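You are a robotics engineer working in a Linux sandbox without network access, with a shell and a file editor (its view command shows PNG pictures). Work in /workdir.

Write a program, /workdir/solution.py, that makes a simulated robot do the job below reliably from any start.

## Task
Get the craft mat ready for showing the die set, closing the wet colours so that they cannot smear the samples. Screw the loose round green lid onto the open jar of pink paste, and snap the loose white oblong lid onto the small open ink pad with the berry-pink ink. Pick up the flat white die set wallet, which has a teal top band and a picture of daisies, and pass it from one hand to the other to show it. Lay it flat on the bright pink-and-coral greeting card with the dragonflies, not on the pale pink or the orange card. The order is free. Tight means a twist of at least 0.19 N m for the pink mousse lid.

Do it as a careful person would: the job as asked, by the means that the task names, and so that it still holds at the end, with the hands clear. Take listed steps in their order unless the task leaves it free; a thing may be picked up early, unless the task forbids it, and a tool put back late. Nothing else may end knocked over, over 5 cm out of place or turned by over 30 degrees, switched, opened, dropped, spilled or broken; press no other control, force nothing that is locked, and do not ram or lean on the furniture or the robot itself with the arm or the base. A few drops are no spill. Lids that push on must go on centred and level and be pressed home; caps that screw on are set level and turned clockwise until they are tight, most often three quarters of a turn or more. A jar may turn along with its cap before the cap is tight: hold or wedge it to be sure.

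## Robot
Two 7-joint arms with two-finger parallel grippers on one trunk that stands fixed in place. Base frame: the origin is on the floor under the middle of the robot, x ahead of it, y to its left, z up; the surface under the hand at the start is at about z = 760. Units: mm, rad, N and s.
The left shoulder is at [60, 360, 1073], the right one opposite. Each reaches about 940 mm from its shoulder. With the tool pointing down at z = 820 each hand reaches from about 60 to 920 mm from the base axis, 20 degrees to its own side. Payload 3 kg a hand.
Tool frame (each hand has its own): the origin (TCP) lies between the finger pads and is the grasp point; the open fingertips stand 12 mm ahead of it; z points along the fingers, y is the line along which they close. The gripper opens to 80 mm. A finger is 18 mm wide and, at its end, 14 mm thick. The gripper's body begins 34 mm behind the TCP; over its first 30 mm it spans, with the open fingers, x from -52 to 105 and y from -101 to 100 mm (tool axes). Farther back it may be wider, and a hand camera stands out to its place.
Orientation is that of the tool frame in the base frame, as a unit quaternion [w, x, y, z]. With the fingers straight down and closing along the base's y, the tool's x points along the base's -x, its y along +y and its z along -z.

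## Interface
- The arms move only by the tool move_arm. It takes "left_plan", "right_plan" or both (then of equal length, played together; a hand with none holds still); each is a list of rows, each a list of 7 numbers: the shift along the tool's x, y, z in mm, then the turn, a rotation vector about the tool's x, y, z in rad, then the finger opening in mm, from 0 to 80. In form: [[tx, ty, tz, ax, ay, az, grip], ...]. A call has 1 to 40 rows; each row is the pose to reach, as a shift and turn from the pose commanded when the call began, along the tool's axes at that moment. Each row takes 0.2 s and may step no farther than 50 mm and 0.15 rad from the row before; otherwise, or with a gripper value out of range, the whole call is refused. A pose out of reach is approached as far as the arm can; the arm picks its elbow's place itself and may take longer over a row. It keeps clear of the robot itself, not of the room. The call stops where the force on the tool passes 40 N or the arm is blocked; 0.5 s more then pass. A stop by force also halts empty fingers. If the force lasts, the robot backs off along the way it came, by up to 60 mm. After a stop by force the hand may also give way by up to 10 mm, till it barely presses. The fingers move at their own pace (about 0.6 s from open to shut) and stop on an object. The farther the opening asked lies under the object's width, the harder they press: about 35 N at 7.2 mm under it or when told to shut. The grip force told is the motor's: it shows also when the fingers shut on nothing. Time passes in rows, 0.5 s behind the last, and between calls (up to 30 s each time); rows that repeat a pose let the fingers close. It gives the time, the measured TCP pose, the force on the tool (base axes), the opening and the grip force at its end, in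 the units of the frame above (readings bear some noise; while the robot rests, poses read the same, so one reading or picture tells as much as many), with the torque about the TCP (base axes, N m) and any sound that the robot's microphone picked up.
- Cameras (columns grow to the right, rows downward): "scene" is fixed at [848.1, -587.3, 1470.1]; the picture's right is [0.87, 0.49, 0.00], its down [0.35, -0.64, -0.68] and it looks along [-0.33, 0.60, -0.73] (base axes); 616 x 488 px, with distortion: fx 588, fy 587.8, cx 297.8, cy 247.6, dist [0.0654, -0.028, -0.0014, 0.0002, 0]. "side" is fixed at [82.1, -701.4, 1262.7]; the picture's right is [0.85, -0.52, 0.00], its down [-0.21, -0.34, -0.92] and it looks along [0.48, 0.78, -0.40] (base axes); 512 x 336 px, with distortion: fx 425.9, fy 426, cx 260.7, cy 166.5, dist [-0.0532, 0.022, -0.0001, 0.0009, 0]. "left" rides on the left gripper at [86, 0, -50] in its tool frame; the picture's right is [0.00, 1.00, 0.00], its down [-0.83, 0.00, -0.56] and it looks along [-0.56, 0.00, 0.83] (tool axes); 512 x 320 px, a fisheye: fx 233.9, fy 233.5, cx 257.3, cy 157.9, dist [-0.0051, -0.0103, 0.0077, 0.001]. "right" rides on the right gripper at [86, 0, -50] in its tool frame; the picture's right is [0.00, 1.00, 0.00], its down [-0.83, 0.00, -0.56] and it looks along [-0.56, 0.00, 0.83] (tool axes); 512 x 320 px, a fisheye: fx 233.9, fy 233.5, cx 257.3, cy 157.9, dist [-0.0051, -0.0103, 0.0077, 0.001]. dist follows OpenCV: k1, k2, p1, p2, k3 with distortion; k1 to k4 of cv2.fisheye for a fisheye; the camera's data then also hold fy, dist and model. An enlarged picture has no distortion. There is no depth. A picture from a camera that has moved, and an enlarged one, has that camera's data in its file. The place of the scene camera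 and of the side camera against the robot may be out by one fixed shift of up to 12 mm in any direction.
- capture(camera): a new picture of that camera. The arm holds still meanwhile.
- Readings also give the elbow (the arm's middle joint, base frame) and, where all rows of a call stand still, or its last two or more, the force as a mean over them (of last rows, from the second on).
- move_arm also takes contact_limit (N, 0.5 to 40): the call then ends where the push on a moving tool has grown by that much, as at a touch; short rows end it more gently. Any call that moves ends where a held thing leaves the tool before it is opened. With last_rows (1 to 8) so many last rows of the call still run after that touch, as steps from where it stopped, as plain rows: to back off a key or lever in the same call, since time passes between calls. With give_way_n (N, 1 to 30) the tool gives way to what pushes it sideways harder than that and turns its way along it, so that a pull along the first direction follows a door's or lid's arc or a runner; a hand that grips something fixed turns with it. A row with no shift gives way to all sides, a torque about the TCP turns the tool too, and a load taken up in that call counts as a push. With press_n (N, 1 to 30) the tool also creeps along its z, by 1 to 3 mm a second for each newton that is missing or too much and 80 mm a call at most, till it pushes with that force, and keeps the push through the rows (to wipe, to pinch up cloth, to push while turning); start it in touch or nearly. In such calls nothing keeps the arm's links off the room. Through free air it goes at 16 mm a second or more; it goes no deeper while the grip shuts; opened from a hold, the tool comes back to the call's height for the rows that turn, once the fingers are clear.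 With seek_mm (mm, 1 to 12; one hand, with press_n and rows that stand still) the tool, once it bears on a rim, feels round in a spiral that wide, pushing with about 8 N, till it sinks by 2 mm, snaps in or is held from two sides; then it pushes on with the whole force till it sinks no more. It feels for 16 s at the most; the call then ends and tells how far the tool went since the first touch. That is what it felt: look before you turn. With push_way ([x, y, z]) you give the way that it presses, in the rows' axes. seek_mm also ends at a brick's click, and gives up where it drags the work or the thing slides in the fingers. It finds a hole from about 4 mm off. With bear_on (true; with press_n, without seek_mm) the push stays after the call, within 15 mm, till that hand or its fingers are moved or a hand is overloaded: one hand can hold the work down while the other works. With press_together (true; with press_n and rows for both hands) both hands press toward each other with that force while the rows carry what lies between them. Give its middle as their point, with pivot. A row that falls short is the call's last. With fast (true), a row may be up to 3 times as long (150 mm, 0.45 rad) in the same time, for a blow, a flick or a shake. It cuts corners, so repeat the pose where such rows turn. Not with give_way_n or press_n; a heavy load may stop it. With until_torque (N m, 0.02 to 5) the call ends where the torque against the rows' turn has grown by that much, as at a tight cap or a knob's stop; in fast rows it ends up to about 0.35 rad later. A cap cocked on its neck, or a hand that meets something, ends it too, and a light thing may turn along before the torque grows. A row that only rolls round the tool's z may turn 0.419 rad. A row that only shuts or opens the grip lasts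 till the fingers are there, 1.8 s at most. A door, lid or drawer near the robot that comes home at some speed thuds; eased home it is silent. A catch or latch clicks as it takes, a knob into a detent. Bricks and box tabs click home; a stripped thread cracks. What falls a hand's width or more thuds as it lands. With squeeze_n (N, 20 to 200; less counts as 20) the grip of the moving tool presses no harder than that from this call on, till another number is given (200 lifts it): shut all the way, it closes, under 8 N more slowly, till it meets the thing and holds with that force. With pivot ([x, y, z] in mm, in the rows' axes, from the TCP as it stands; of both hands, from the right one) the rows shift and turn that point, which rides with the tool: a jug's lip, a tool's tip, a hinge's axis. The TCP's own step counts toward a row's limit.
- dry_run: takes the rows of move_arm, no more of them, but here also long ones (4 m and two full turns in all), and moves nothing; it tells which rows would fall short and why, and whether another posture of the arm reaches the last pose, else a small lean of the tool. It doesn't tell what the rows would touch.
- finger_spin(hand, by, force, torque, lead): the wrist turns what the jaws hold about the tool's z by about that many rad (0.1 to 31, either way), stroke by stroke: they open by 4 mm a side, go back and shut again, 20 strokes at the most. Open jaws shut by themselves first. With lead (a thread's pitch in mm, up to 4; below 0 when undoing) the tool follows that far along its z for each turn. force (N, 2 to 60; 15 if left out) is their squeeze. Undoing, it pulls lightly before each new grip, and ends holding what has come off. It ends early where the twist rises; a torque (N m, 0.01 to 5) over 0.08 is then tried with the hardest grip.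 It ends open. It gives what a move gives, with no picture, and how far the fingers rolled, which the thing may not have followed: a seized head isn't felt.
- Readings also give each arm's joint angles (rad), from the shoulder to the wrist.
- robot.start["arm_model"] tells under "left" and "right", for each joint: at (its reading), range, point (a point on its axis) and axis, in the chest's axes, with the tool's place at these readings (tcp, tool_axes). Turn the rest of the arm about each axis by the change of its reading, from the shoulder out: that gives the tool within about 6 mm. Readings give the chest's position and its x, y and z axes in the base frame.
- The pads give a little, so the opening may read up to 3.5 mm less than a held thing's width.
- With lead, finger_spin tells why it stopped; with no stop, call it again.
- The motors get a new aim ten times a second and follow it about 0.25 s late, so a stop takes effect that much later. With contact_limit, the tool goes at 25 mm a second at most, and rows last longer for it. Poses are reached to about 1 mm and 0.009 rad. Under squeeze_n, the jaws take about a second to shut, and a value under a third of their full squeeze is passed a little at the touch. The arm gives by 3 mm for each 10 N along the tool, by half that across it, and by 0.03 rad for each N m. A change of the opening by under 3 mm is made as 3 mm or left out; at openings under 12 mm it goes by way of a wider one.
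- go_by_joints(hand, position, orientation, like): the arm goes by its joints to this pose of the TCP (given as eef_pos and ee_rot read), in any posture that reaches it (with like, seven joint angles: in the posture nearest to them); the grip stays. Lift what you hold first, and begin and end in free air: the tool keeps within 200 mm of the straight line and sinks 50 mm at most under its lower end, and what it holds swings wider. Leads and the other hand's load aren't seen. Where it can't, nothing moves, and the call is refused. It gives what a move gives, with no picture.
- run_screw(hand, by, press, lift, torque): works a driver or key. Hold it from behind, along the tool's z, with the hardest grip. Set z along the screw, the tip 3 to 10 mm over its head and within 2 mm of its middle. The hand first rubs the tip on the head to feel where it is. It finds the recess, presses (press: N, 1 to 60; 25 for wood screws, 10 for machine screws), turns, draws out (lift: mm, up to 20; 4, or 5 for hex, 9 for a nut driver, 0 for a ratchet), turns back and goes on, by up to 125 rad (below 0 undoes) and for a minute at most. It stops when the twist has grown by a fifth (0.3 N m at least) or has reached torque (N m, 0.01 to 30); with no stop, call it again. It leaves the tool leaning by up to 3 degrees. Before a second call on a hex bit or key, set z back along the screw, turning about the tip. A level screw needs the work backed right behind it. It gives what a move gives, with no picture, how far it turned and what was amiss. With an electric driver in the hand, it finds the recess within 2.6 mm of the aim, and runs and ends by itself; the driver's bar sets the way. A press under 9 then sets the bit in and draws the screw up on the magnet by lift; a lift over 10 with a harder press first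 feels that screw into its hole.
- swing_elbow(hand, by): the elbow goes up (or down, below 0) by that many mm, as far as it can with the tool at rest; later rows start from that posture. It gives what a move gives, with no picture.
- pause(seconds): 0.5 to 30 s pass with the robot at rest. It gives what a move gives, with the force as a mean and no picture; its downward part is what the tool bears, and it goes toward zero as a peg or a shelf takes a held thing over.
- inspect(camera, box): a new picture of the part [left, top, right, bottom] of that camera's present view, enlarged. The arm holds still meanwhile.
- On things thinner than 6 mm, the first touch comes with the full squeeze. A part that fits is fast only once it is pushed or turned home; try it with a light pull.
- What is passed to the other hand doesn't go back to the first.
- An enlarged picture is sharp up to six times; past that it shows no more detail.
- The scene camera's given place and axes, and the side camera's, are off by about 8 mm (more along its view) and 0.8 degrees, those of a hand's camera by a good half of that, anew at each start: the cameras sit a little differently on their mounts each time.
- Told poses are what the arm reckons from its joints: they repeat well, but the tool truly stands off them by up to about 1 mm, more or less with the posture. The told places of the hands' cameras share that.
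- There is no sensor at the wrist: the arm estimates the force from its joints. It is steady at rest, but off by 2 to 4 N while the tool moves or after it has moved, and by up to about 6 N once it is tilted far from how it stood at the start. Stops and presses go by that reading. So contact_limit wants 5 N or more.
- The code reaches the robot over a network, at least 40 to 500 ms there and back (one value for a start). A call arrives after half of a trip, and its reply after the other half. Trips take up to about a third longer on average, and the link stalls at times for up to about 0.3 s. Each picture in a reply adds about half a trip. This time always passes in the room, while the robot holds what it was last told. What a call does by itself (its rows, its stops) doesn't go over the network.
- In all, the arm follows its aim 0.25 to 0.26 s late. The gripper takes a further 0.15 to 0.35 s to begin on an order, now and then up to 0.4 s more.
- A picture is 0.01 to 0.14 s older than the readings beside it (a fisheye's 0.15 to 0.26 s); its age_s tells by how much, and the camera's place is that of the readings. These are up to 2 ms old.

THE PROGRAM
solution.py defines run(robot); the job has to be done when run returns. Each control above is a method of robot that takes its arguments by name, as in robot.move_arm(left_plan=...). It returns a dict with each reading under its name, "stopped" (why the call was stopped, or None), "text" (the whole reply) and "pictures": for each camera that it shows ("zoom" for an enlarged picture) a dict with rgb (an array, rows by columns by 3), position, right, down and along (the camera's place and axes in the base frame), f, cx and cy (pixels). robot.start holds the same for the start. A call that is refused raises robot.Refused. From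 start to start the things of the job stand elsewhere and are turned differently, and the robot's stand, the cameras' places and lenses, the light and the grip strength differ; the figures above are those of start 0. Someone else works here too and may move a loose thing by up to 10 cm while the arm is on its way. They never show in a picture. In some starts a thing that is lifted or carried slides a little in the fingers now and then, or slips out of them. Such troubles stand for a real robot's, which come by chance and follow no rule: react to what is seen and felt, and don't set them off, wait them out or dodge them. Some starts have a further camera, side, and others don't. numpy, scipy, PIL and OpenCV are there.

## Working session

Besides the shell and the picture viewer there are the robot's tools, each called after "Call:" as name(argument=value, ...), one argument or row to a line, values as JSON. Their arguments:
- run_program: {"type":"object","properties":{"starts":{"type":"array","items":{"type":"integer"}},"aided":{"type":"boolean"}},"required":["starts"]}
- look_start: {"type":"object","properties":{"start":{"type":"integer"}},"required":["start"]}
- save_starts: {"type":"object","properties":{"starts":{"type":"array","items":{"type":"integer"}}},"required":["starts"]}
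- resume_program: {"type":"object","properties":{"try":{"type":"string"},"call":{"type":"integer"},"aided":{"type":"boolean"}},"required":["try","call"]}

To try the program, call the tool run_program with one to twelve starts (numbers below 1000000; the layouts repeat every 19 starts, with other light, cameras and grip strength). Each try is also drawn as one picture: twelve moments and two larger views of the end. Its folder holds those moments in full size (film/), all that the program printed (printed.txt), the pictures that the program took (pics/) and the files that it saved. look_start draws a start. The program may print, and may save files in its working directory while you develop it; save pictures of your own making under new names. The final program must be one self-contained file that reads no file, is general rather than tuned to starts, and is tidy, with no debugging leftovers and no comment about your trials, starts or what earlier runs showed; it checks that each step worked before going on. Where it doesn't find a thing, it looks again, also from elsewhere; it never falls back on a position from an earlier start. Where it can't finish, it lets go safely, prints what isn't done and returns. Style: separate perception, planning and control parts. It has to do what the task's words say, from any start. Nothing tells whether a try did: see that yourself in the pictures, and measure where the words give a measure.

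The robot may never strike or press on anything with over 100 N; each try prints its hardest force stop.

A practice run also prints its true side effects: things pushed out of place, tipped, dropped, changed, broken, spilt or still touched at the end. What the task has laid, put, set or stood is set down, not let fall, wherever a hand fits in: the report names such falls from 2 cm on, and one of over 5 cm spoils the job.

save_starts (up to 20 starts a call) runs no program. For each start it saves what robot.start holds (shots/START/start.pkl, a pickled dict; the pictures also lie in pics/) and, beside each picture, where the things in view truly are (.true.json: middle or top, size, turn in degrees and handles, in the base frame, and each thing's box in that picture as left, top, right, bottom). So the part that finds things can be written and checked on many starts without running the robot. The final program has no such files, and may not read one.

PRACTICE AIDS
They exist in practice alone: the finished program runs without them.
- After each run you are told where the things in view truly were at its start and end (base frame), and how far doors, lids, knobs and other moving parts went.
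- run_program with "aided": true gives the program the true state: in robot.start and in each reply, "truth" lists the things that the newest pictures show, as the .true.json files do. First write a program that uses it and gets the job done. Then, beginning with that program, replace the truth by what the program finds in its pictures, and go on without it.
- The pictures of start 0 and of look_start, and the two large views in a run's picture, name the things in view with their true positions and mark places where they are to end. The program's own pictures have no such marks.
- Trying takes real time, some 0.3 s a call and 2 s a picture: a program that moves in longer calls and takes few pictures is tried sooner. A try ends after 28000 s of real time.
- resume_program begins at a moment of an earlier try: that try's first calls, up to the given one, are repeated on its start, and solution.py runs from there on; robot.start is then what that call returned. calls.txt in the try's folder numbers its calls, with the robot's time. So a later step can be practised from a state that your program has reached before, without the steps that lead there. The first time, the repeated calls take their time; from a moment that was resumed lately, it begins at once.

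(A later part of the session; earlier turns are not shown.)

View /tmp/m461.png

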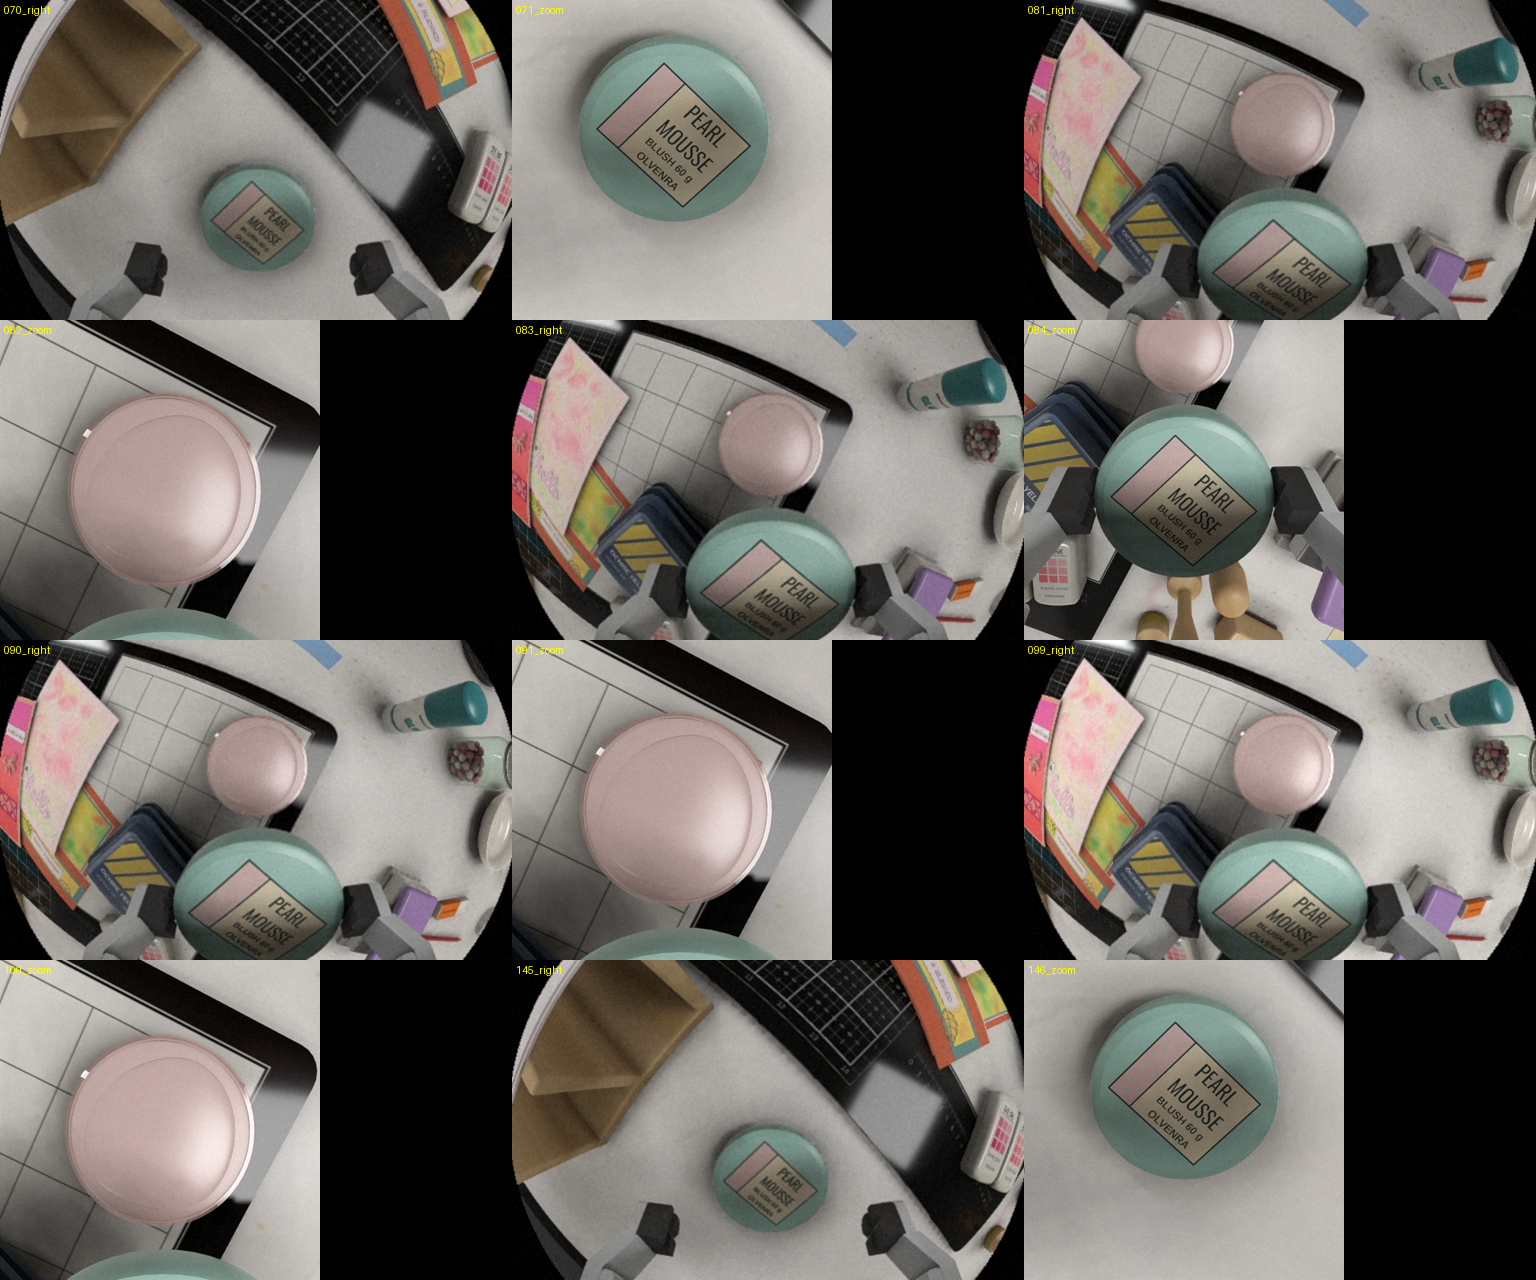

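```bash
cd /workdir; grep -n "^def \|^class \|^    def " solution.py
```

```text
17:class Trouble(Exception):
33:def unit(vector):
37:def turn(vector):
42:def turn_vector(matrix):
46:def heading(angle):
50:def axes_from(z, y):
57:def tilting(normal):
62:def leaning(azimuth, lean):
69:class Pose:
74:    def level(x, y, z, yaw):
77:    def __matmul__(self, other):
80:    def apply(self, points):
83:    def inverse(self):
86:    def shifted(self, shift):
89:    def raised(self, height):
92:    def not_below(self, z):
95:    def swung(self, point, rotation):
99:    def changed(self, change):
103:    def near(self, other, distance, angle=np.inf):
107:    def yaw(self):
111:    def tilt(self):
123:class View:
126:    def __init__(self, picture, opening, mount=np.zeros(6), cast=np.ones(3)):
136:    def project(self, points):
145:    def unobstructed(self, points):
157:    def sample(self, image, points):
164:def plane_points(frame, half, step):
170:def colour_cast(pictures):
177:def chroma(rgb):
183:def colour_filter(hue, width, rise, fall=(8.0, 9.0)):
185:    def passes(rgb):
193:def pink_or_glare(rgb):
201:def redness(rgb):
205:def darkness(rgb):
214:class Patch:
223:def oblong(x, y, length, width, radius=0.0):
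232:def disc(radius):
237:class Pattern:
244:    def radius(self):
247:    def template(self, yaw, step):
258:    def edges(self):
272:def search(views, pattern, frames, half, step, yaws):
297:def find_edges(view, image, pattern_edges, pose, reach):
321:def refine(views, pattern, start, spread, reaches):
361:def finger_face(views):
371:def match_features(views):
394:def calibrate_mount(views):
401:    def finger_misses(change):
407:    def ray_misses(change):
432:class Thing:
442:    def step(self):
471:def match(views, thing, frames, half):
476:def find_thing(views, thing, expected, half, tilt=1e-4):
486:def find_anywhere(views, thing, middle=TABLE_MIDDLE, half=TABLE_HALF):
488:    def levels(floors):
503:def turned_by_rule(view, lid):
505:    def contrast(pose):
514:def measure_thing(views, thing, rough, tilt=1e-4):
528:class Relief:
534:    def __init__(self, views):
552:    def departures(self, images, points):
563:    def lookup(self, cells, points):
567:    def add(self, thing, pose):
572:    def overlap(self, points):
577:def room_under(views, wallet, points):
594:class ArmModel:
600:    def __init__(self, start, side):
610:    def forward(self, joints):
619:    def solve(self, pose, joints):
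633:    def posture(self, pose):
639:    def follows(self, path):
647:    def windings(self, start, goal, joints):
655:def line(start, goal, step, windings=0):
678:def camera_at(place, axes):
682:def parking(side):
686:def survey_poses(side, number):
692:def overviews(model, side, point):
700:def beside(point, axes):
716:def lid_grip(model, relief, lid, pose, lean, wanted):
723:    def cost(grip):
732:def pad_stance(model, pad):
741:def stroke(start, point, angle, drift=np.zeros(3)):
747:def jar_stance(model, jar):
757:def lid_home(lid, vessel, place, held):
763:def sits_on(lid, pose, place):
780:def way_across(wallet, direction):
786:def edge_grip(wallet, side, end=0):
795:def tipped(pose, wallet, side, angle):
801:def overhang_grip(views, wallet):
803:    def room(grip):
812:def laying(card, held):
823:    def near_edge(angle):
836:def lies_on(wallet, card):
840:def dragging(model, relief, wallet, card):
849:    def cost(start):
863:class Hand:
866:    def __init__(self, robot, side):
876:    def read(self, name):
880:    def tcp(self):
884:    def width(self):
887:    def wait(self, seconds):
890:    def play(self, poses, openings=None, **options):
900:    def follow(self, path, **options):
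903:    def glide(self, path):
910:    def move(self, goal, step=40.0, slack=4.0):
919:    def cross(self, goal, height):
925:    def withdraw(self):
931:    def feel(self, goal, force, step=5.0):
944:    def press(self, path, force):
948:    def approach(self, goal):
957:    def travel(self, goal):
973:    def park(self):
979:    def grip(self, opening, rows=1):
983:    def holds(self, thing):
988:    def take(self, thing, rows=1):
994:    def release(self, rows=1):
998:    def look(self):
1002:    def enlarge(self, view, middle, radius):
1011:    def sight(self, thing, expected, half, tilt=1e-4):
1017:    def look_down_at(self, point):
1027:    def overview(self, thing, expected, tilt):
1042:class Job:
1045:    def __init__(self, robot):
1055:    def survey(self):
1069:    def tour(self, hand):
1080:    def note(self, thing, pose):
1087:    def place(self, thing):
1094:    def locate(self, thing, stance, tilt=1e-4):
1114:    def pick_lid(self, lid, azimuth, lean):
1135:    def see_held(self, lid):
1142:    def set_lid(self, lid, vessel, stance):
1163:    def leave_lid(self):
1172:    def see_lid(self, lid, axes):
1175:    def is_seated(self, lid, vessel, stance):
1182:    def check_seat(self, lid, vessel, stance):
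1186:    def bear_on(self, point, axes, force):
1194:    def snapped(self):
1198:    def close_ink_pad(self):
1214:    def close_jar(self):
1223:    def screw_down(self, axes):
1251:    def check_wallet(self, hand, expected, tilt):
1258:    def pick_wallet(self):
1280:    def pass_wallet(self):
1293:    def lay_wallet(self):
1305:    def set_wallet_down(self, card):
1315:    def drag_wallet(self, wallet):
1328:    def show_wallet(self):
1347:    def recover(self):
1361:    def let_go(self):
1376:def attempt(robot, action):
1385:def run(robot):
```

```bash
cd /workdir; sed -n 110,235p runs/030_start461/calls.txt | awk '{printf "%s:%s:%s  ", $1,$2,$4} END{print ""}'; ls src dev
```

```text
110:197.7:capture  111:200.2:go_by_joints  112:200.5:capture  113:202.4:go_by_joints  114:202.7:capture  115:204.9:go_by_joints  116:205.2:capture  117:207.5:go_by_joints  118:207.8:capture  119:217.0:go_by_joints  120:225.2:move_arm  121:225.5:capture  122:226.0:inspect  123:227.8:move_arm  124:230.7:move_arm  125:232.6:move_arm  126:234.0:move_arm  127:235.2:move_arm  128:238.6:move_arm  129:240.1:move_arm  130:240.4:capture  131:240.8:inspect  132:241.3:capture  133:241.8:inspect  134:243.8:pause  135:245.6:pause  136:246.8:move_arm  137:247.1:capture  138:247.5:inspect  139:248.0:capture  140:248.5:inspect  141:250.4:pause  142:252.2:pause  143:253.4:move_arm  144:253.7:capture  145:254.1:inspect  146:254.6:capture  147:255.1:inspect  148:256.7:move_arm  149:258.1:move_arm  150:261.1:move_arm  151:262.7:move_arm  152:264.1:move_arm  153:265.4:move_arm  154:266.4:move_arm  155:266.7:capture  156:267.2:inspect  157:268.4:move_arm  158:268.6:capture  159:269.1:inspect  160:271.1:move_arm  161:272.5:move_arm  162:275.2:move_arm  163:277.6:move_arm  164:283.4:pause  165:284.7:move_arm  166:286.1:move_arm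  167:287.8:move_arm  168:288.9:move_arm  169:291.3:move_arm  170:293.3:move_arm  171:293.6:capture  172:294.1:inspect  173:295.8:move_arm  174:297.2:move_arm  175:299.9:move_arm  176:302.3:move_arm  177:308.1:pause  178:309.4:move_arm  179:310.8:move_arm  180:312.4:move_arm  181:313.4:move_arm  182:315.9:move_arm  183:317.9:move_arm  184:318.2:capture  185:318.7:inspect  186:320.7:move_arm  187:322.2:move_arm  188:325.0:move_arm  189:327.3:move_arm  190:333.1:pause  191:334.5:move_arm  192:335.8:move_arm  193:337.4:move_arm  194:338.5:move_arm  195:341.0:move_arm  196:343.1:move_arm  197:343.3:capture  198:343.8:inspect  199:345.6:move_arm  200:347.1:move_arm  201:349.9:move_arm  202:352.2:move_arm  203:358.0:pause  204:359.4:move_arm  205:360.7:move_arm  206:362.5:move_arm  207:363.6:move_arm  208:366.2:move_arm  209:368.2:move_arm  210:368.5:capture  211:369.0:inspect  212:371.0:move_arm  213:372.3:move_arm  214:375.1:move_arm  215:377.5:move_arm  216:383.3:pause  217:384.6:move_arm  218:386.0:move_arm  219:387.6:move_arm  220:388.7:move_arm  221:391.1:move_arm  222:393.2:move_arm  223:393.4:capture  224:393.9:inspect  225:395.9:move_arm  226:397.2:move_arm  227:400.0:move_arm  228:402.4:move_arm  229:408.1:pause  230:409.5:move_arm  231:410.9:move_arm  232:412.6:move_arm  233:413.6:move_arm  234:416.0:move_arm  235:418.1:move_arm  
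dev:
build.sh
c1.py
c10.py
c11.py
c12.py
c13.py
c14.py
c15.py
c16.py
c17.py
c18.py
c2.py
c3.py
c4.py
c5.py
c6.py
c7.py
c8.py
c9.py
data.py
e1.py
e10.py
e11.py
e2.py
e3.py
e4.py
e5.py
e6.py
e7.py
e8.py
e9.py
fault.py
faults1.py
faults2.py
faults3.py
jar1.py
jar2.py
jar3.py
jar4.py
kin0.py
lib0.py
lib1.py
log.py
mont.py
mounts.pkl
pv.py
show.py
sum.sh
t1.py
t2.py

src:
a_geometry.py
b_perception.py
c_things.py
d_relief.py
e_arm.py
f_plan.py
g_hand.py
h_job.py
```

```bash
cd /workdir; sed -n 860,1399p solution.py
```

```text
# Control: one hand
# ======================================================================================

class Hand:
    """Moves one arm by poses in the base frame, and takes its camera's pictures."""

    def __init__(self, robot, side):
        self.robot, self.side = robot, side
        self.model = ArmModel(robot.start, side)
        self.reply = robot.start
        self.aim = self.tcp  # the pose last commanded
        self.opening = OPEN  # the opening last commanded
        self.load, self.source = None, None  # the thing held, and the pose at which it was taken
        self.mount, self.cast = np.zeros(6), np.ones(3)
        self.sounds = ""  # all that has been heard while this hand moved

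    def read(self, name):
        return np.array(self.reply[f"{self.side}_{name}"], float)

    @property
    def tcp(self):
        return Pose(self.read("eef_pos"), Rotation.from_quat(np.roll(self.read("ee_rot"), -1)).as_matrix())

    @property
    def width(self):
        return float(self.read("grip_width"))

    def wait(self, seconds):
        self.reply = self.robot.pause(seconds=seconds)

    def play(self, poses, openings=None, **options):
        """Plays the poses as the rows of one call. Returns whether it ran to its end."""
        openings = np.broadcast_to(self.opening if openings is None else openings, len(poses))
        steps = [self.aim.inverse() @ pose for pose in poses]
        rows = [np.hstack([step.p, turn_vector(step.R), opening]).tolist() for step, opening in zip(steps, openings)]
        self.reply = self.robot.move_arm(**{f"{self.side}_plan": rows}, **options)
        self.aim, self.opening = self.tcp if self.reply["stopped"] else poses[-1], float(openings[-1])
        self.sounds += " ".join(text for text in self.reply["text"].splitlines() if text.startswith("heard"))
        return not self.reply["stopped"]

    def follow(self, path, **options):
        return all(self.play(path[first:first + 20], **options) for first in range(0, len(path), 20))

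    def glide(self, path):
        """Follows a path through free air. If the arm falls short, the next move starts from where it truly is."""
        if not self.follow(path):
            raise Trouble(f"the {self.side} arm {self.reply['stopped']}")
        if not self.tcp.near(self.aim, 1.3, 0.012):
            self.aim = self.tcp

    def move(self, goal, step=40.0, slack=4.0):
        """Goes straight to the goal."""
        for _ in range(3):
            if self.tcp.near(goal, 1.3, 0.012) and self.aim.near(goal, 0.3, 0.003):
                return
            self.glide(line(self.aim, goal, step))
        if not self.tcp.near(goal, slack, slack / 100):
            raise Trouble(f"the {self.side} arm cannot reach its goal")

    def cross(self, goal, height):
        """Goes straight to a pose at least this high over the goal, turning the way round that suits the wrist."""
        windings = self.model.windings(self.aim, goal, self.read("joint angles"))
        self.glide(line(self.aim, goal.not_below(height), 30, windings))
        self.move(goal.not_below(height), slack=15)

    def withdraw(self):
        """Draws back from what it is at, and goes up to where it may change its posture."""
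        if self.aim.p[2] < TRAVEL_Z - 40:
            self.move(self.aim.shifted(-40 * self.aim.R[:, 2]), 15, 30)
        self.move(self.aim.not_below(TRAVEL_Z), slack=80)

    def feel(self, goal, force, step=5.0):
        """Goes slowly towards the goal. Returns whether it touched something on the way.
        The reading of the force is rough, so a touch counts only when it comes again at the same place."""
        for count in range(4):
            before = self.tcp
            if self.follow(line(self.aim, goal, step), contact_limit=force):
                return False
            if "force" not in self.reply["stopped"]:
                raise Trouble(f"the {self.side} arm {self.reply['stopped']}")
            if count and self.tcp.near(before, 2):
                break
        return True

    def press(self, path, force):
        """Follows the path while pushing down."""
        return self.play(path, press_n=force, push_way=(-self.aim.R.T @ UP).tolist())

    def approach(self, goal):
        """Goes to a pose near the table, over whatever stands in between."""
        if not goal.near(self.aim.raised(goal.p[2] - self.aim.p[2]), 20, 0.2):
            self.move(self.aim.not_below(CARRY_Z), slack=25)
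            self.cross(goal, CARRY_Z)
        if goal.p[2] < self.aim.p[2] - 10 and self.feel(goal, 12, 20.0):
            raise Trouble(f"something is in the {self.side} hand's way")
        self.move(goal, 25)

    def travel(self, goal):
        """Changes posture high over the table, to a pose over the goal."""
        self.move(self.aim.not_below(TRAVEL_Z), slack=80)
        goal = goal.not_below(TRAVEL_Z)
        joints = self.model.posture(goal)
        if joints is None:
            raise Trouble(f"the {self.side} arm cannot reach its goal")
        quaternion = np.roll(Rotation.from_matrix(goal.R).as_quat(), 1)
        try:
            self.reply = self.robot.go_by_joints(hand=self.side, position=goal.p.tolist(),
                                                 orientation=quaternion.tolist(), like=joints.tolist())
            self.aim = self.tcp if self.reply["stopped"] else goal
        except self.robot.Refused:
            self.cross(goal, TRAVEL_Z)
        self.move(goal)

    def park(self):
        if self.load:
            self.approach(Pose(parking(self.side).p - 100 * UP, self.aim.R))
        elif not self.aim.near(parking(self.side), 5, 0.1):
            self.travel(parking(self.side))

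    def grip(self, opening, rows=1):
        """Opens or shuts the fingers, gently if it is spread over many rows."""
        self.play([self.aim] * (rows + 1), np.append(np.linspace(self.width, opening, rows + 1)[1:], opening))

    def holds(self, thing):
        """Whether the shut fingers stand as far apart as they should on this thing."""
        meant = thing.size[2] if thing is WALLET else thing.size[0]
        return max(meant - 6, 1.0) < self.width < meant + 6

    def take(self, thing, rows=1):
        self.grip(0, rows)
        if not self.holds(thing):
            raise Trouble(f"the {self.side} hand has missed the {thing.name}")
        self.load, self.source = thing, self.aim

    def release(self, rows=1):
        self.grip(OPEN, rows)
        self.load = None

    def look(self):
        picture = self.robot.capture(camera=self.side)["pictures"][self.side]
        return View(picture, self.width, self.mount, self.cast)

    def enlarge(self, view, middle, radius):
        """A closer picture of a ball in the view that the camera has now."""
        height, width = view.rgb.shape[:2]
        half = view.focal[0] * np.arcsin(min(radius / np.linalg.norm(middle - view.camera.p), 0.9))
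        pixel = np.clip(view.project(middle), 0, [width, height])
        box = np.clip([pixel - half, pixel + half], 0, [width, height]).astype(int).ravel().tolist()
        picture = self.robot.inspect(camera=self.side, box=box)["pictures"]["zoom"]
        return View(picture, self.width, self.mount, self.cast)

    def sight(self, thing, expected, half, tilt=1e-4):
        """The exact pose of a small thing near the expected one, from a plain and an enlarged picture, or None."""
        view = self.look()
        rough = find_thing([view], thing, expected, half, tilt)
        return rough and measure_thing([self.enlarge(view, rough.p, thing.size[0] / 2 + 12)], thing, rough, tilt)

    def look_down_at(self, point):
        """Two views from high over a point."""
        views = []
        for pose in overviews(self.model, self.side, point):
            self.travel(pose)
            views.append(self.look())
        if not views:
            raise Trouble(f"the {self.side} arm cannot reach a place to look from")
        return views

    def overview(self, thing, expected, tilt):
        """The exact pose of a large thing near the expected one, or None."""
        views = self.look_down_at(expected.p)
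        rough = find_thing(views, thing, expected, 130, tilt)
        return rough and measure_thing(views, thing, rough, tilt)


# ======================================================================================
# Control: the job
# ======================================================================================

TIGHT = 0.19  # N m
ATTEMPTS = 6


class Job:
    """The steps of the job. Each can be called again after a Trouble, and goes on from how things stand."""

    def __init__(self, robot):
        self.left, self.right = Hand(robot, "left"), Hand(robot, "right")
        self.places = {}  # where each thing was last seen
        self.lost = set(THINGS)  # the things that have to be looked for
        self.surveys, self.views, self.relief = 0, [], None
        self.loose_top = None  # the height of the jar's lid before it was turned
        self.held = None  # the wallet's pose in the left hand's frame, once it has been passed

    # ---- Keeping track of the things ----

    def survey(self):
        """Looks over the whole table with the empty hands for all that is lost."""
        self.views = []
        for hand, other in ((self.left, self.right), (self.right, self.left)):
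            if not hand.load:
                other.park()
                self.views += self.tour(hand)
        self.surveys += 1
        self.relief = Relief(self.views)
        for thing in list(self.lost):
            self.note(thing, find_anywhere(self.views, thing))
        if WALLET not in self.lost:
            self.relief.add(WALLET, self.places[WALLET])

    def tour(self, hand):
        """One hand's views for a survey. The first ones also tell how its camera sits and sees grey."""
        views = []
        for pose in survey_poses(hand.side, self.surveys):
            if hand.model.posture(pose) is not None:
                hand.travel(pose)
                views.append(hand.look())
        if self.surveys == 0:
            hand.mount, hand.cast = calibrate_mount(views), colour_cast([view.picture for view in views])
        return [View(view.picture, view.opening, hand.mount, hand.cast) for view in views]

    def note(self, thing, pose):
        if pose is None:
            self.lost.add(thing)
        else:
            self.lost.discard(thing)
            self.places[thing] = pose

    def place(self, thing):
        if thing in self.lost:
            self.survey()
        if thing in self.lost:
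            raise Trouble(f"the {thing.name} is not to be seen")
        return self.places[thing]

    def locate(self, thing, stance, tilt=1e-4):
        """Measures a small thing from the right hand's pose that stance gives for its place. If it is not
        there, looks for it from higher up and follows it."""
        hand = self.right
        for attempt in range(5):
            expected = self.place(thing)
            hand.approach(stance(expected).shifted(5 * attempt * heading(2.4 * attempt)))
            seen = hand.sight(thing, expected, 60, tilt)
            if seen and stance(seen).near(stance(expected), 12, 0.3):
                self.note(thing, seen)
                return seen
            if seen is None:
                hand.withdraw()
                seen = find_anywhere(hand.look_down_at(expected.p), thing, expected.p, 150)
            self.note(thing, seen)
        self.lost.add(thing)
        raise Trouble(f"the {thing.name} cannot be measured")

    # ---- Lids ----

    def pick_lid(self, lid, azimuth, lean):
        hand = self.right

        def grip_on(pose):
            return lid_grip(hand.model, self.relief, lid, pose, lean, azimuth)

        above = grip_on(self.place(lid))
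        self.left.park()
        hand.travel(above)
        seen = self.locate(lid, lambda pose: grip_on(pose).raised(50), 0.1)
        if seen.p[2] < TABLE_Z + lid.size[2] - 4:
            raise Trouble(f"the {lid.name} lies upside down")
        grip = grip_on(seen)
        hand.approach(grip.raised(30))
        if hand.feel(grip, 6, 3.0):
            if not hand.tcp.near(grip, 7):
                raise Trouble(f"something is in the way at the {lid.name}")
            hand.play([hand.aim.raised(1)])
        hand.take(lid)
        hand.move(grip.raised(40), 15)

    def see_held(self, lid):
        hand = self.right
        held = hand.sight(lid, Pose.level(*hand.tcp.p - 3 * UP, 0), 20, 0.1)
        if held is None or not hand.holds(lid):
            raise Trouble(f"the {lid.name} is not to be seen in the hand")
        return held

    def set_lid(self, lid, vessel, stance):
        """Brings the lid to its vessel and lowers it over the rim, with the tool as stance gives it.
        If it stops too high, a look tells whether it rests on the rim or has only slid in the fingers."""
        hand = self.right
        azimuth, lean = stance(hand.model, self.place(vessel))
        if hand.load is not lid:
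            self.pick_lid(lid, azimuth, lean)
        for attempt in range(5):
            place = self.locate(vessel, lambda pose: beside(pose.p, leaning(*stance(hand.model, pose))))
            held = self.see_held(lid)
            home = lid_home(lid, vessel, place, held).shifted(0.5 * attempt * heading(2.4 * attempt))
            goal = home @ held.inverse() @ hand.tcp
            hand.move(goal.raised(45), 20)
            hand.move(goal.raised(14), 15)
            touched = hand.feel(goal.raised(-10), 6, 2.0)
            if touched and (hand.tcp.p[2] < goal.p[2] + 3.3 or sits_on(lid, self.see_held(lid), place)):
                self.note(lid, home)
                return
            hand.move(hand.aim.raised(40), 15)
        raise Trouble(f"the {lid.name} does not go over the rim")

    def leave_lid(self):
        """Opens the fingers and lifts them off a lid."""
        hand = self.right
        if hand.load:
            hand.release()
        hand.move(hand.aim.raised(30), 12)
        if hand.opening < OPEN:
            hand.release()

    def see_lid(self, lid, axes):
        return self.locate(lid, lambda pose: Pose(pose.p + 50 * UP, axes), 0.05)

    def is_seated(self, lid, vessel, stance):
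        """Whether the lid is seen to sit on its vessel."""
        if self.right.load or not self.place(lid).near(self.place(vessel), 25):
            return False
        pose = self.see_lid(lid, leaning(*stance(self.right.model, self.places[vessel])))
        return sits_on(lid, pose, self.places[vessel])

    def check_seat(self, lid, vessel, stance):
        if not self.is_seated(lid, vessel, stance):
            raise Trouble(f"the {lid.name} does not sit on its place")

    def bear_on(self, point, axes, force):
        """Presses the fingertips on a lid's top, to either side of this point."""
        hand = self.right
        tip = FINGERTIP * [np.sign(axes[2, 0].round(2)), 1, 1]
        hand.grip(46)
        hand.move(Pose(point + 5 * UP - axes @ tip, axes), 15)
        hand.press([hand.aim] * 10, force)

    def snapped(self):
        """Whether a lid has been heard to snap on, and not to pop off again."""
        return self.right.sounds.rfind("snap") > self.right.sounds.rfind("pop")

    def close_ink_pad(self):
        """Presses the lid home in the grip and, if it has not been heard to snap, again with the fingertips."""
        hand = self.right
        if not self.is_seated(PAD_LID, INK_PAD, pad_stance):
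            self.set_lid(PAD_LID, INK_PAD, pad_stance)
            hand.press([hand.aim] * 10, 22)
            hand.press([hand.aim] * 6, 1)
            self.leave_lid()
            self.check_seat(PAD_LID, INK_PAD, pad_stance)
        if not self.snapped():
            self.bear_on(self.places[PAD_LID].p, leaning(*pad_stance(hand.model, self.places[INK_PAD])), 30)
            self.leave_lid()
            self.check_seat(PAD_LID, INK_PAD, pad_stance)
        if not self.snapped():
            raise Trouble(f"the {PAD_LID.name} has not been heard to snap")

    def close_jar(self):
        if self.loose_top is None:
            if not self.is_seated(JAR_LID, JAR, jar_stance):
                self.set_lid(JAR_LID, JAR, jar_stance)
                self.leave_lid()
                self.check_seat(JAR_LID, JAR, jar_stance)
            self.loose_top = self.places[JAR_LID].p[2]
        self.screw_down(leaning(*jar_stance(self.right.model, self.places[JAR])))

    def screw_down(self, axes):
        """Turns the lid under the fingertips, whose push also holds the jar against the mat, until it has
        sunk along its thread and is tight.

        The reading of the torque has an unknown offset that stays the same at rest. So a stroke's twist
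        is at least what the reading falls by while the arm rests and the jar creeps out from under it.
        As that is rough, the mean of the last two strokes has to tell that the lid is tight.
        """
        hand, twists = self.right, [0.0, 0.0]
        for _ in range(18):
            lid = self.see_lid(JAR_LID, axes)
            sunk = self.loose_top - lid.p[2]
            if abs(sunk) > 7:
                self.loose_top = None
                raise Trouble(f"the {JAR_LID.name} has come off the jar")
            if np.mean(twists[-2:]) >= TIGHT and sunk > 1.2 and lid.tilt < rad(3):
                return
            self.bear_on(lid.p, axes, 30)
            homeward = np.clip((self.places[JAR].p - lid.p) * [1, 1, 0], -3, 3)
            hand.press(stroke(hand.aim, lid.p, STROKE if twists[-1] < TIGHT / 2 else STROKE / 4, homeward), 30)
            strained = hand.read("wrist_torque")[2]
            hand.wait(5)
            twists.append(strained - hand.read("wrist_torque")[2])
            self.leave_lid()
        raise Trouble(f"the {JAR_LID.name} has not been felt to come tight")

    # ---- The wallet ----

    def check_wallet(self, hand, expected, tilt):
        """The wallet's pose, as this hand sees it from above."""
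        self.note(WALLET, hand.overview(WALLET, expected, tilt))
        if WALLET in self.lost:
            raise Trouble("the wallet is not where it should be")
        return self.places[WALLET]

    def pick_wallet(self):
        """Takes the wallet by a corner that overhangs its rack, while the other hand watches from above."""
        hand = self.right
        expected = self.place(WALLET)
        flat = overhang_grip(self.views, expected)
        grip = tipped(flat, expected, "right", np.arcsin((TABLE_Z + 111 - flat.p[2]) / 135))
        self.left.park()
        hand.travel(grip.shifted(50 * AHEAD - 60 * flat.R[:, 2]))
        hand.move(grip.shifted(-60 * flat.R[:, 2]), 25)
        wallet = self.check_wallet(self.left, expected, 1e-4)
        if not wallet.near(expected, 12, 0.1):
            self.lost.add(WALLET)
            raise Trouble("the wallet has moved")
        flat, grip = (wallet @ expected.inverse() @ pose for pose in (flat, grip))
        if hand.feel(grip, 8):
            raise Trouble("something is in the way at the wallet")
        hand.take(WALLET, 8)
        self.left.park()
        hand.move(grip.raised(30), 10)
        hand.move(flat.raised(SHOWING_LIFT), 15)
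        self.note(WALLET, wallet.raised(SHOWING_LIFT))

    def pass_wallet(self):
        giver, taker = self.right, self.left
        wallet = self.check_wallet(taker, self.places[WALLET], 0.1)
        grip = edge_grip(wallet, "left")
        taker.travel(grip.shifted(120 * LEFT + 100 * UP))
        taker.move(grip.shifted(-50 * grip.R[:, 2]), 30)
        if taker.feel(grip, 8):
            raise Trouble("something is in the way at the wallet")
        taker.take(WALLET, 4)
        self.held = grip.inverse() @ wallet
        giver.release()
        giver.move(giver.aim.shifted(-100 * LEFT), 20)

    def lay_wallet(self):
        hand = self.left
        self.held = hand.tcp.inverse() @ self.check_wallet(self.right, hand.tcp @ self.held, 0.1)
        self.right.park()
        for _ in range(4):
            expected = self.place(CARD)
            hand.move(laying(expected, self.held)[0].raised(70), 20)
            self.note(CARD, find_thing([hand.look()], CARD, expected, 130))
            if CARD not in self.lost and self.places[CARD].near(expected, 10):
                break
        self.set_wallet_down(self.place(CARD))

    def set_wallet_down(self, card):
        hand = self.left
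        start, path = laying(card, self.held)
        hand.move(start.raised(20), 15)
        hand.feel(start.raised(2), 6, 3.0)
        hand.release(8)
        self.note(WALLET, card)
        hand.follow(line(hand.aim, start, 3.0) + path)
        hand.move(hand.aim.shifted(30 * LEFT + 120 * UP), 25)

    def drag_wallet(self, wallet):
        """Slides a wallet that lies flat, but off the card's middle, to there under the fingertips."""
        hand = self.left
        start, shift = dragging(hand.model, self.relief, wallet, self.place(CARD))
        hand.travel(start)
        hand.grip(30)
        hand.move(start.raised(10), 25)
        hand.press([hand.aim] * 10, 6)
        hand.press(line(hand.aim, hand.aim.shifted(shift), 8), 6)
        hand.withdraw()
        hand.release()
        self.note(WALLET, wallet.shifted(shift))

    def show_wallet(self):
        self.place(CARD)
        if self.right.load is not WALLET and self.left.load is not WALLET:
            if self.held is None or self.place(WALLET).p[2] > TABLE_Z + 60:
                self.pick_wallet()
        if self.right.load is WALLET:
            self.pass_wallet()
        if self.left.load is WALLET:
            self.lay_wallet()
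        self.right.park()
        for _ in range(3):
            wallet = self.check_wallet(self.left, self.places[WALLET], 0.05)
            if lies_on(wallet, self.places[CARD]):
                return
            self.drag_wallet(wallet)
        raise Trouble("the wallet does not lie flat on the card")

    # ---- After a trouble ----

    def recover(self):
        """Notices what has slipped out of a hand, and gets the empty hands open, clear and unwound."""
        for hand in (self.right, self.left):
            hand.wait(1)
            if hand.load and hand.holds(hand.load):
                continue
            if hand.load:
                self.lost.add(hand.load)
            hand.release()
            hand.withdraw()
        for hand in (self.right, self.left):
            if not hand.load:
                hand.park()

    def let_go(self):
        """Sets down what is still held: back where it was taken, or the wallet, once passed, on the card."""
        self.recover()
        hand = self.right
        if hand.load:
            self.lost.add(hand.load)
            hand.approach(hand.source.raised(20))
            hand.feel(hand.source, 6)
            hand.release(6)
            hand.withdraw()
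        if self.left.load:
            hand.park()
            self.set_wallet_down(self.places[CARD])


def attempt(robot, action):
    """Does an action. Returns what went wrong, or None."""
    try:
        action()
    except (Trouble, robot.Refused) as trouble:
        return str(trouble)
    return None


def run(robot):
    job = Job(robot)
    steps = {"snapping the lid on the ink pad": job.close_ink_pad,
             "screwing the lid tight on the jar": job.close_jar,
             "showing the wallet and laying it on the card": job.show_wallet}
    for name, step in steps.items():
        for count in range(1, ATTEMPTS + 1):
            trouble = attempt(robot, step)
            if trouble is None:
                break
            attempt(robot, job.let_go if count % 3 == 0 else job.recover)
        else:
            print(f"Not done: {name} ({trouble}).")
    for hand in (job.left, job.right):
        attempt(robot, hand.park)
```

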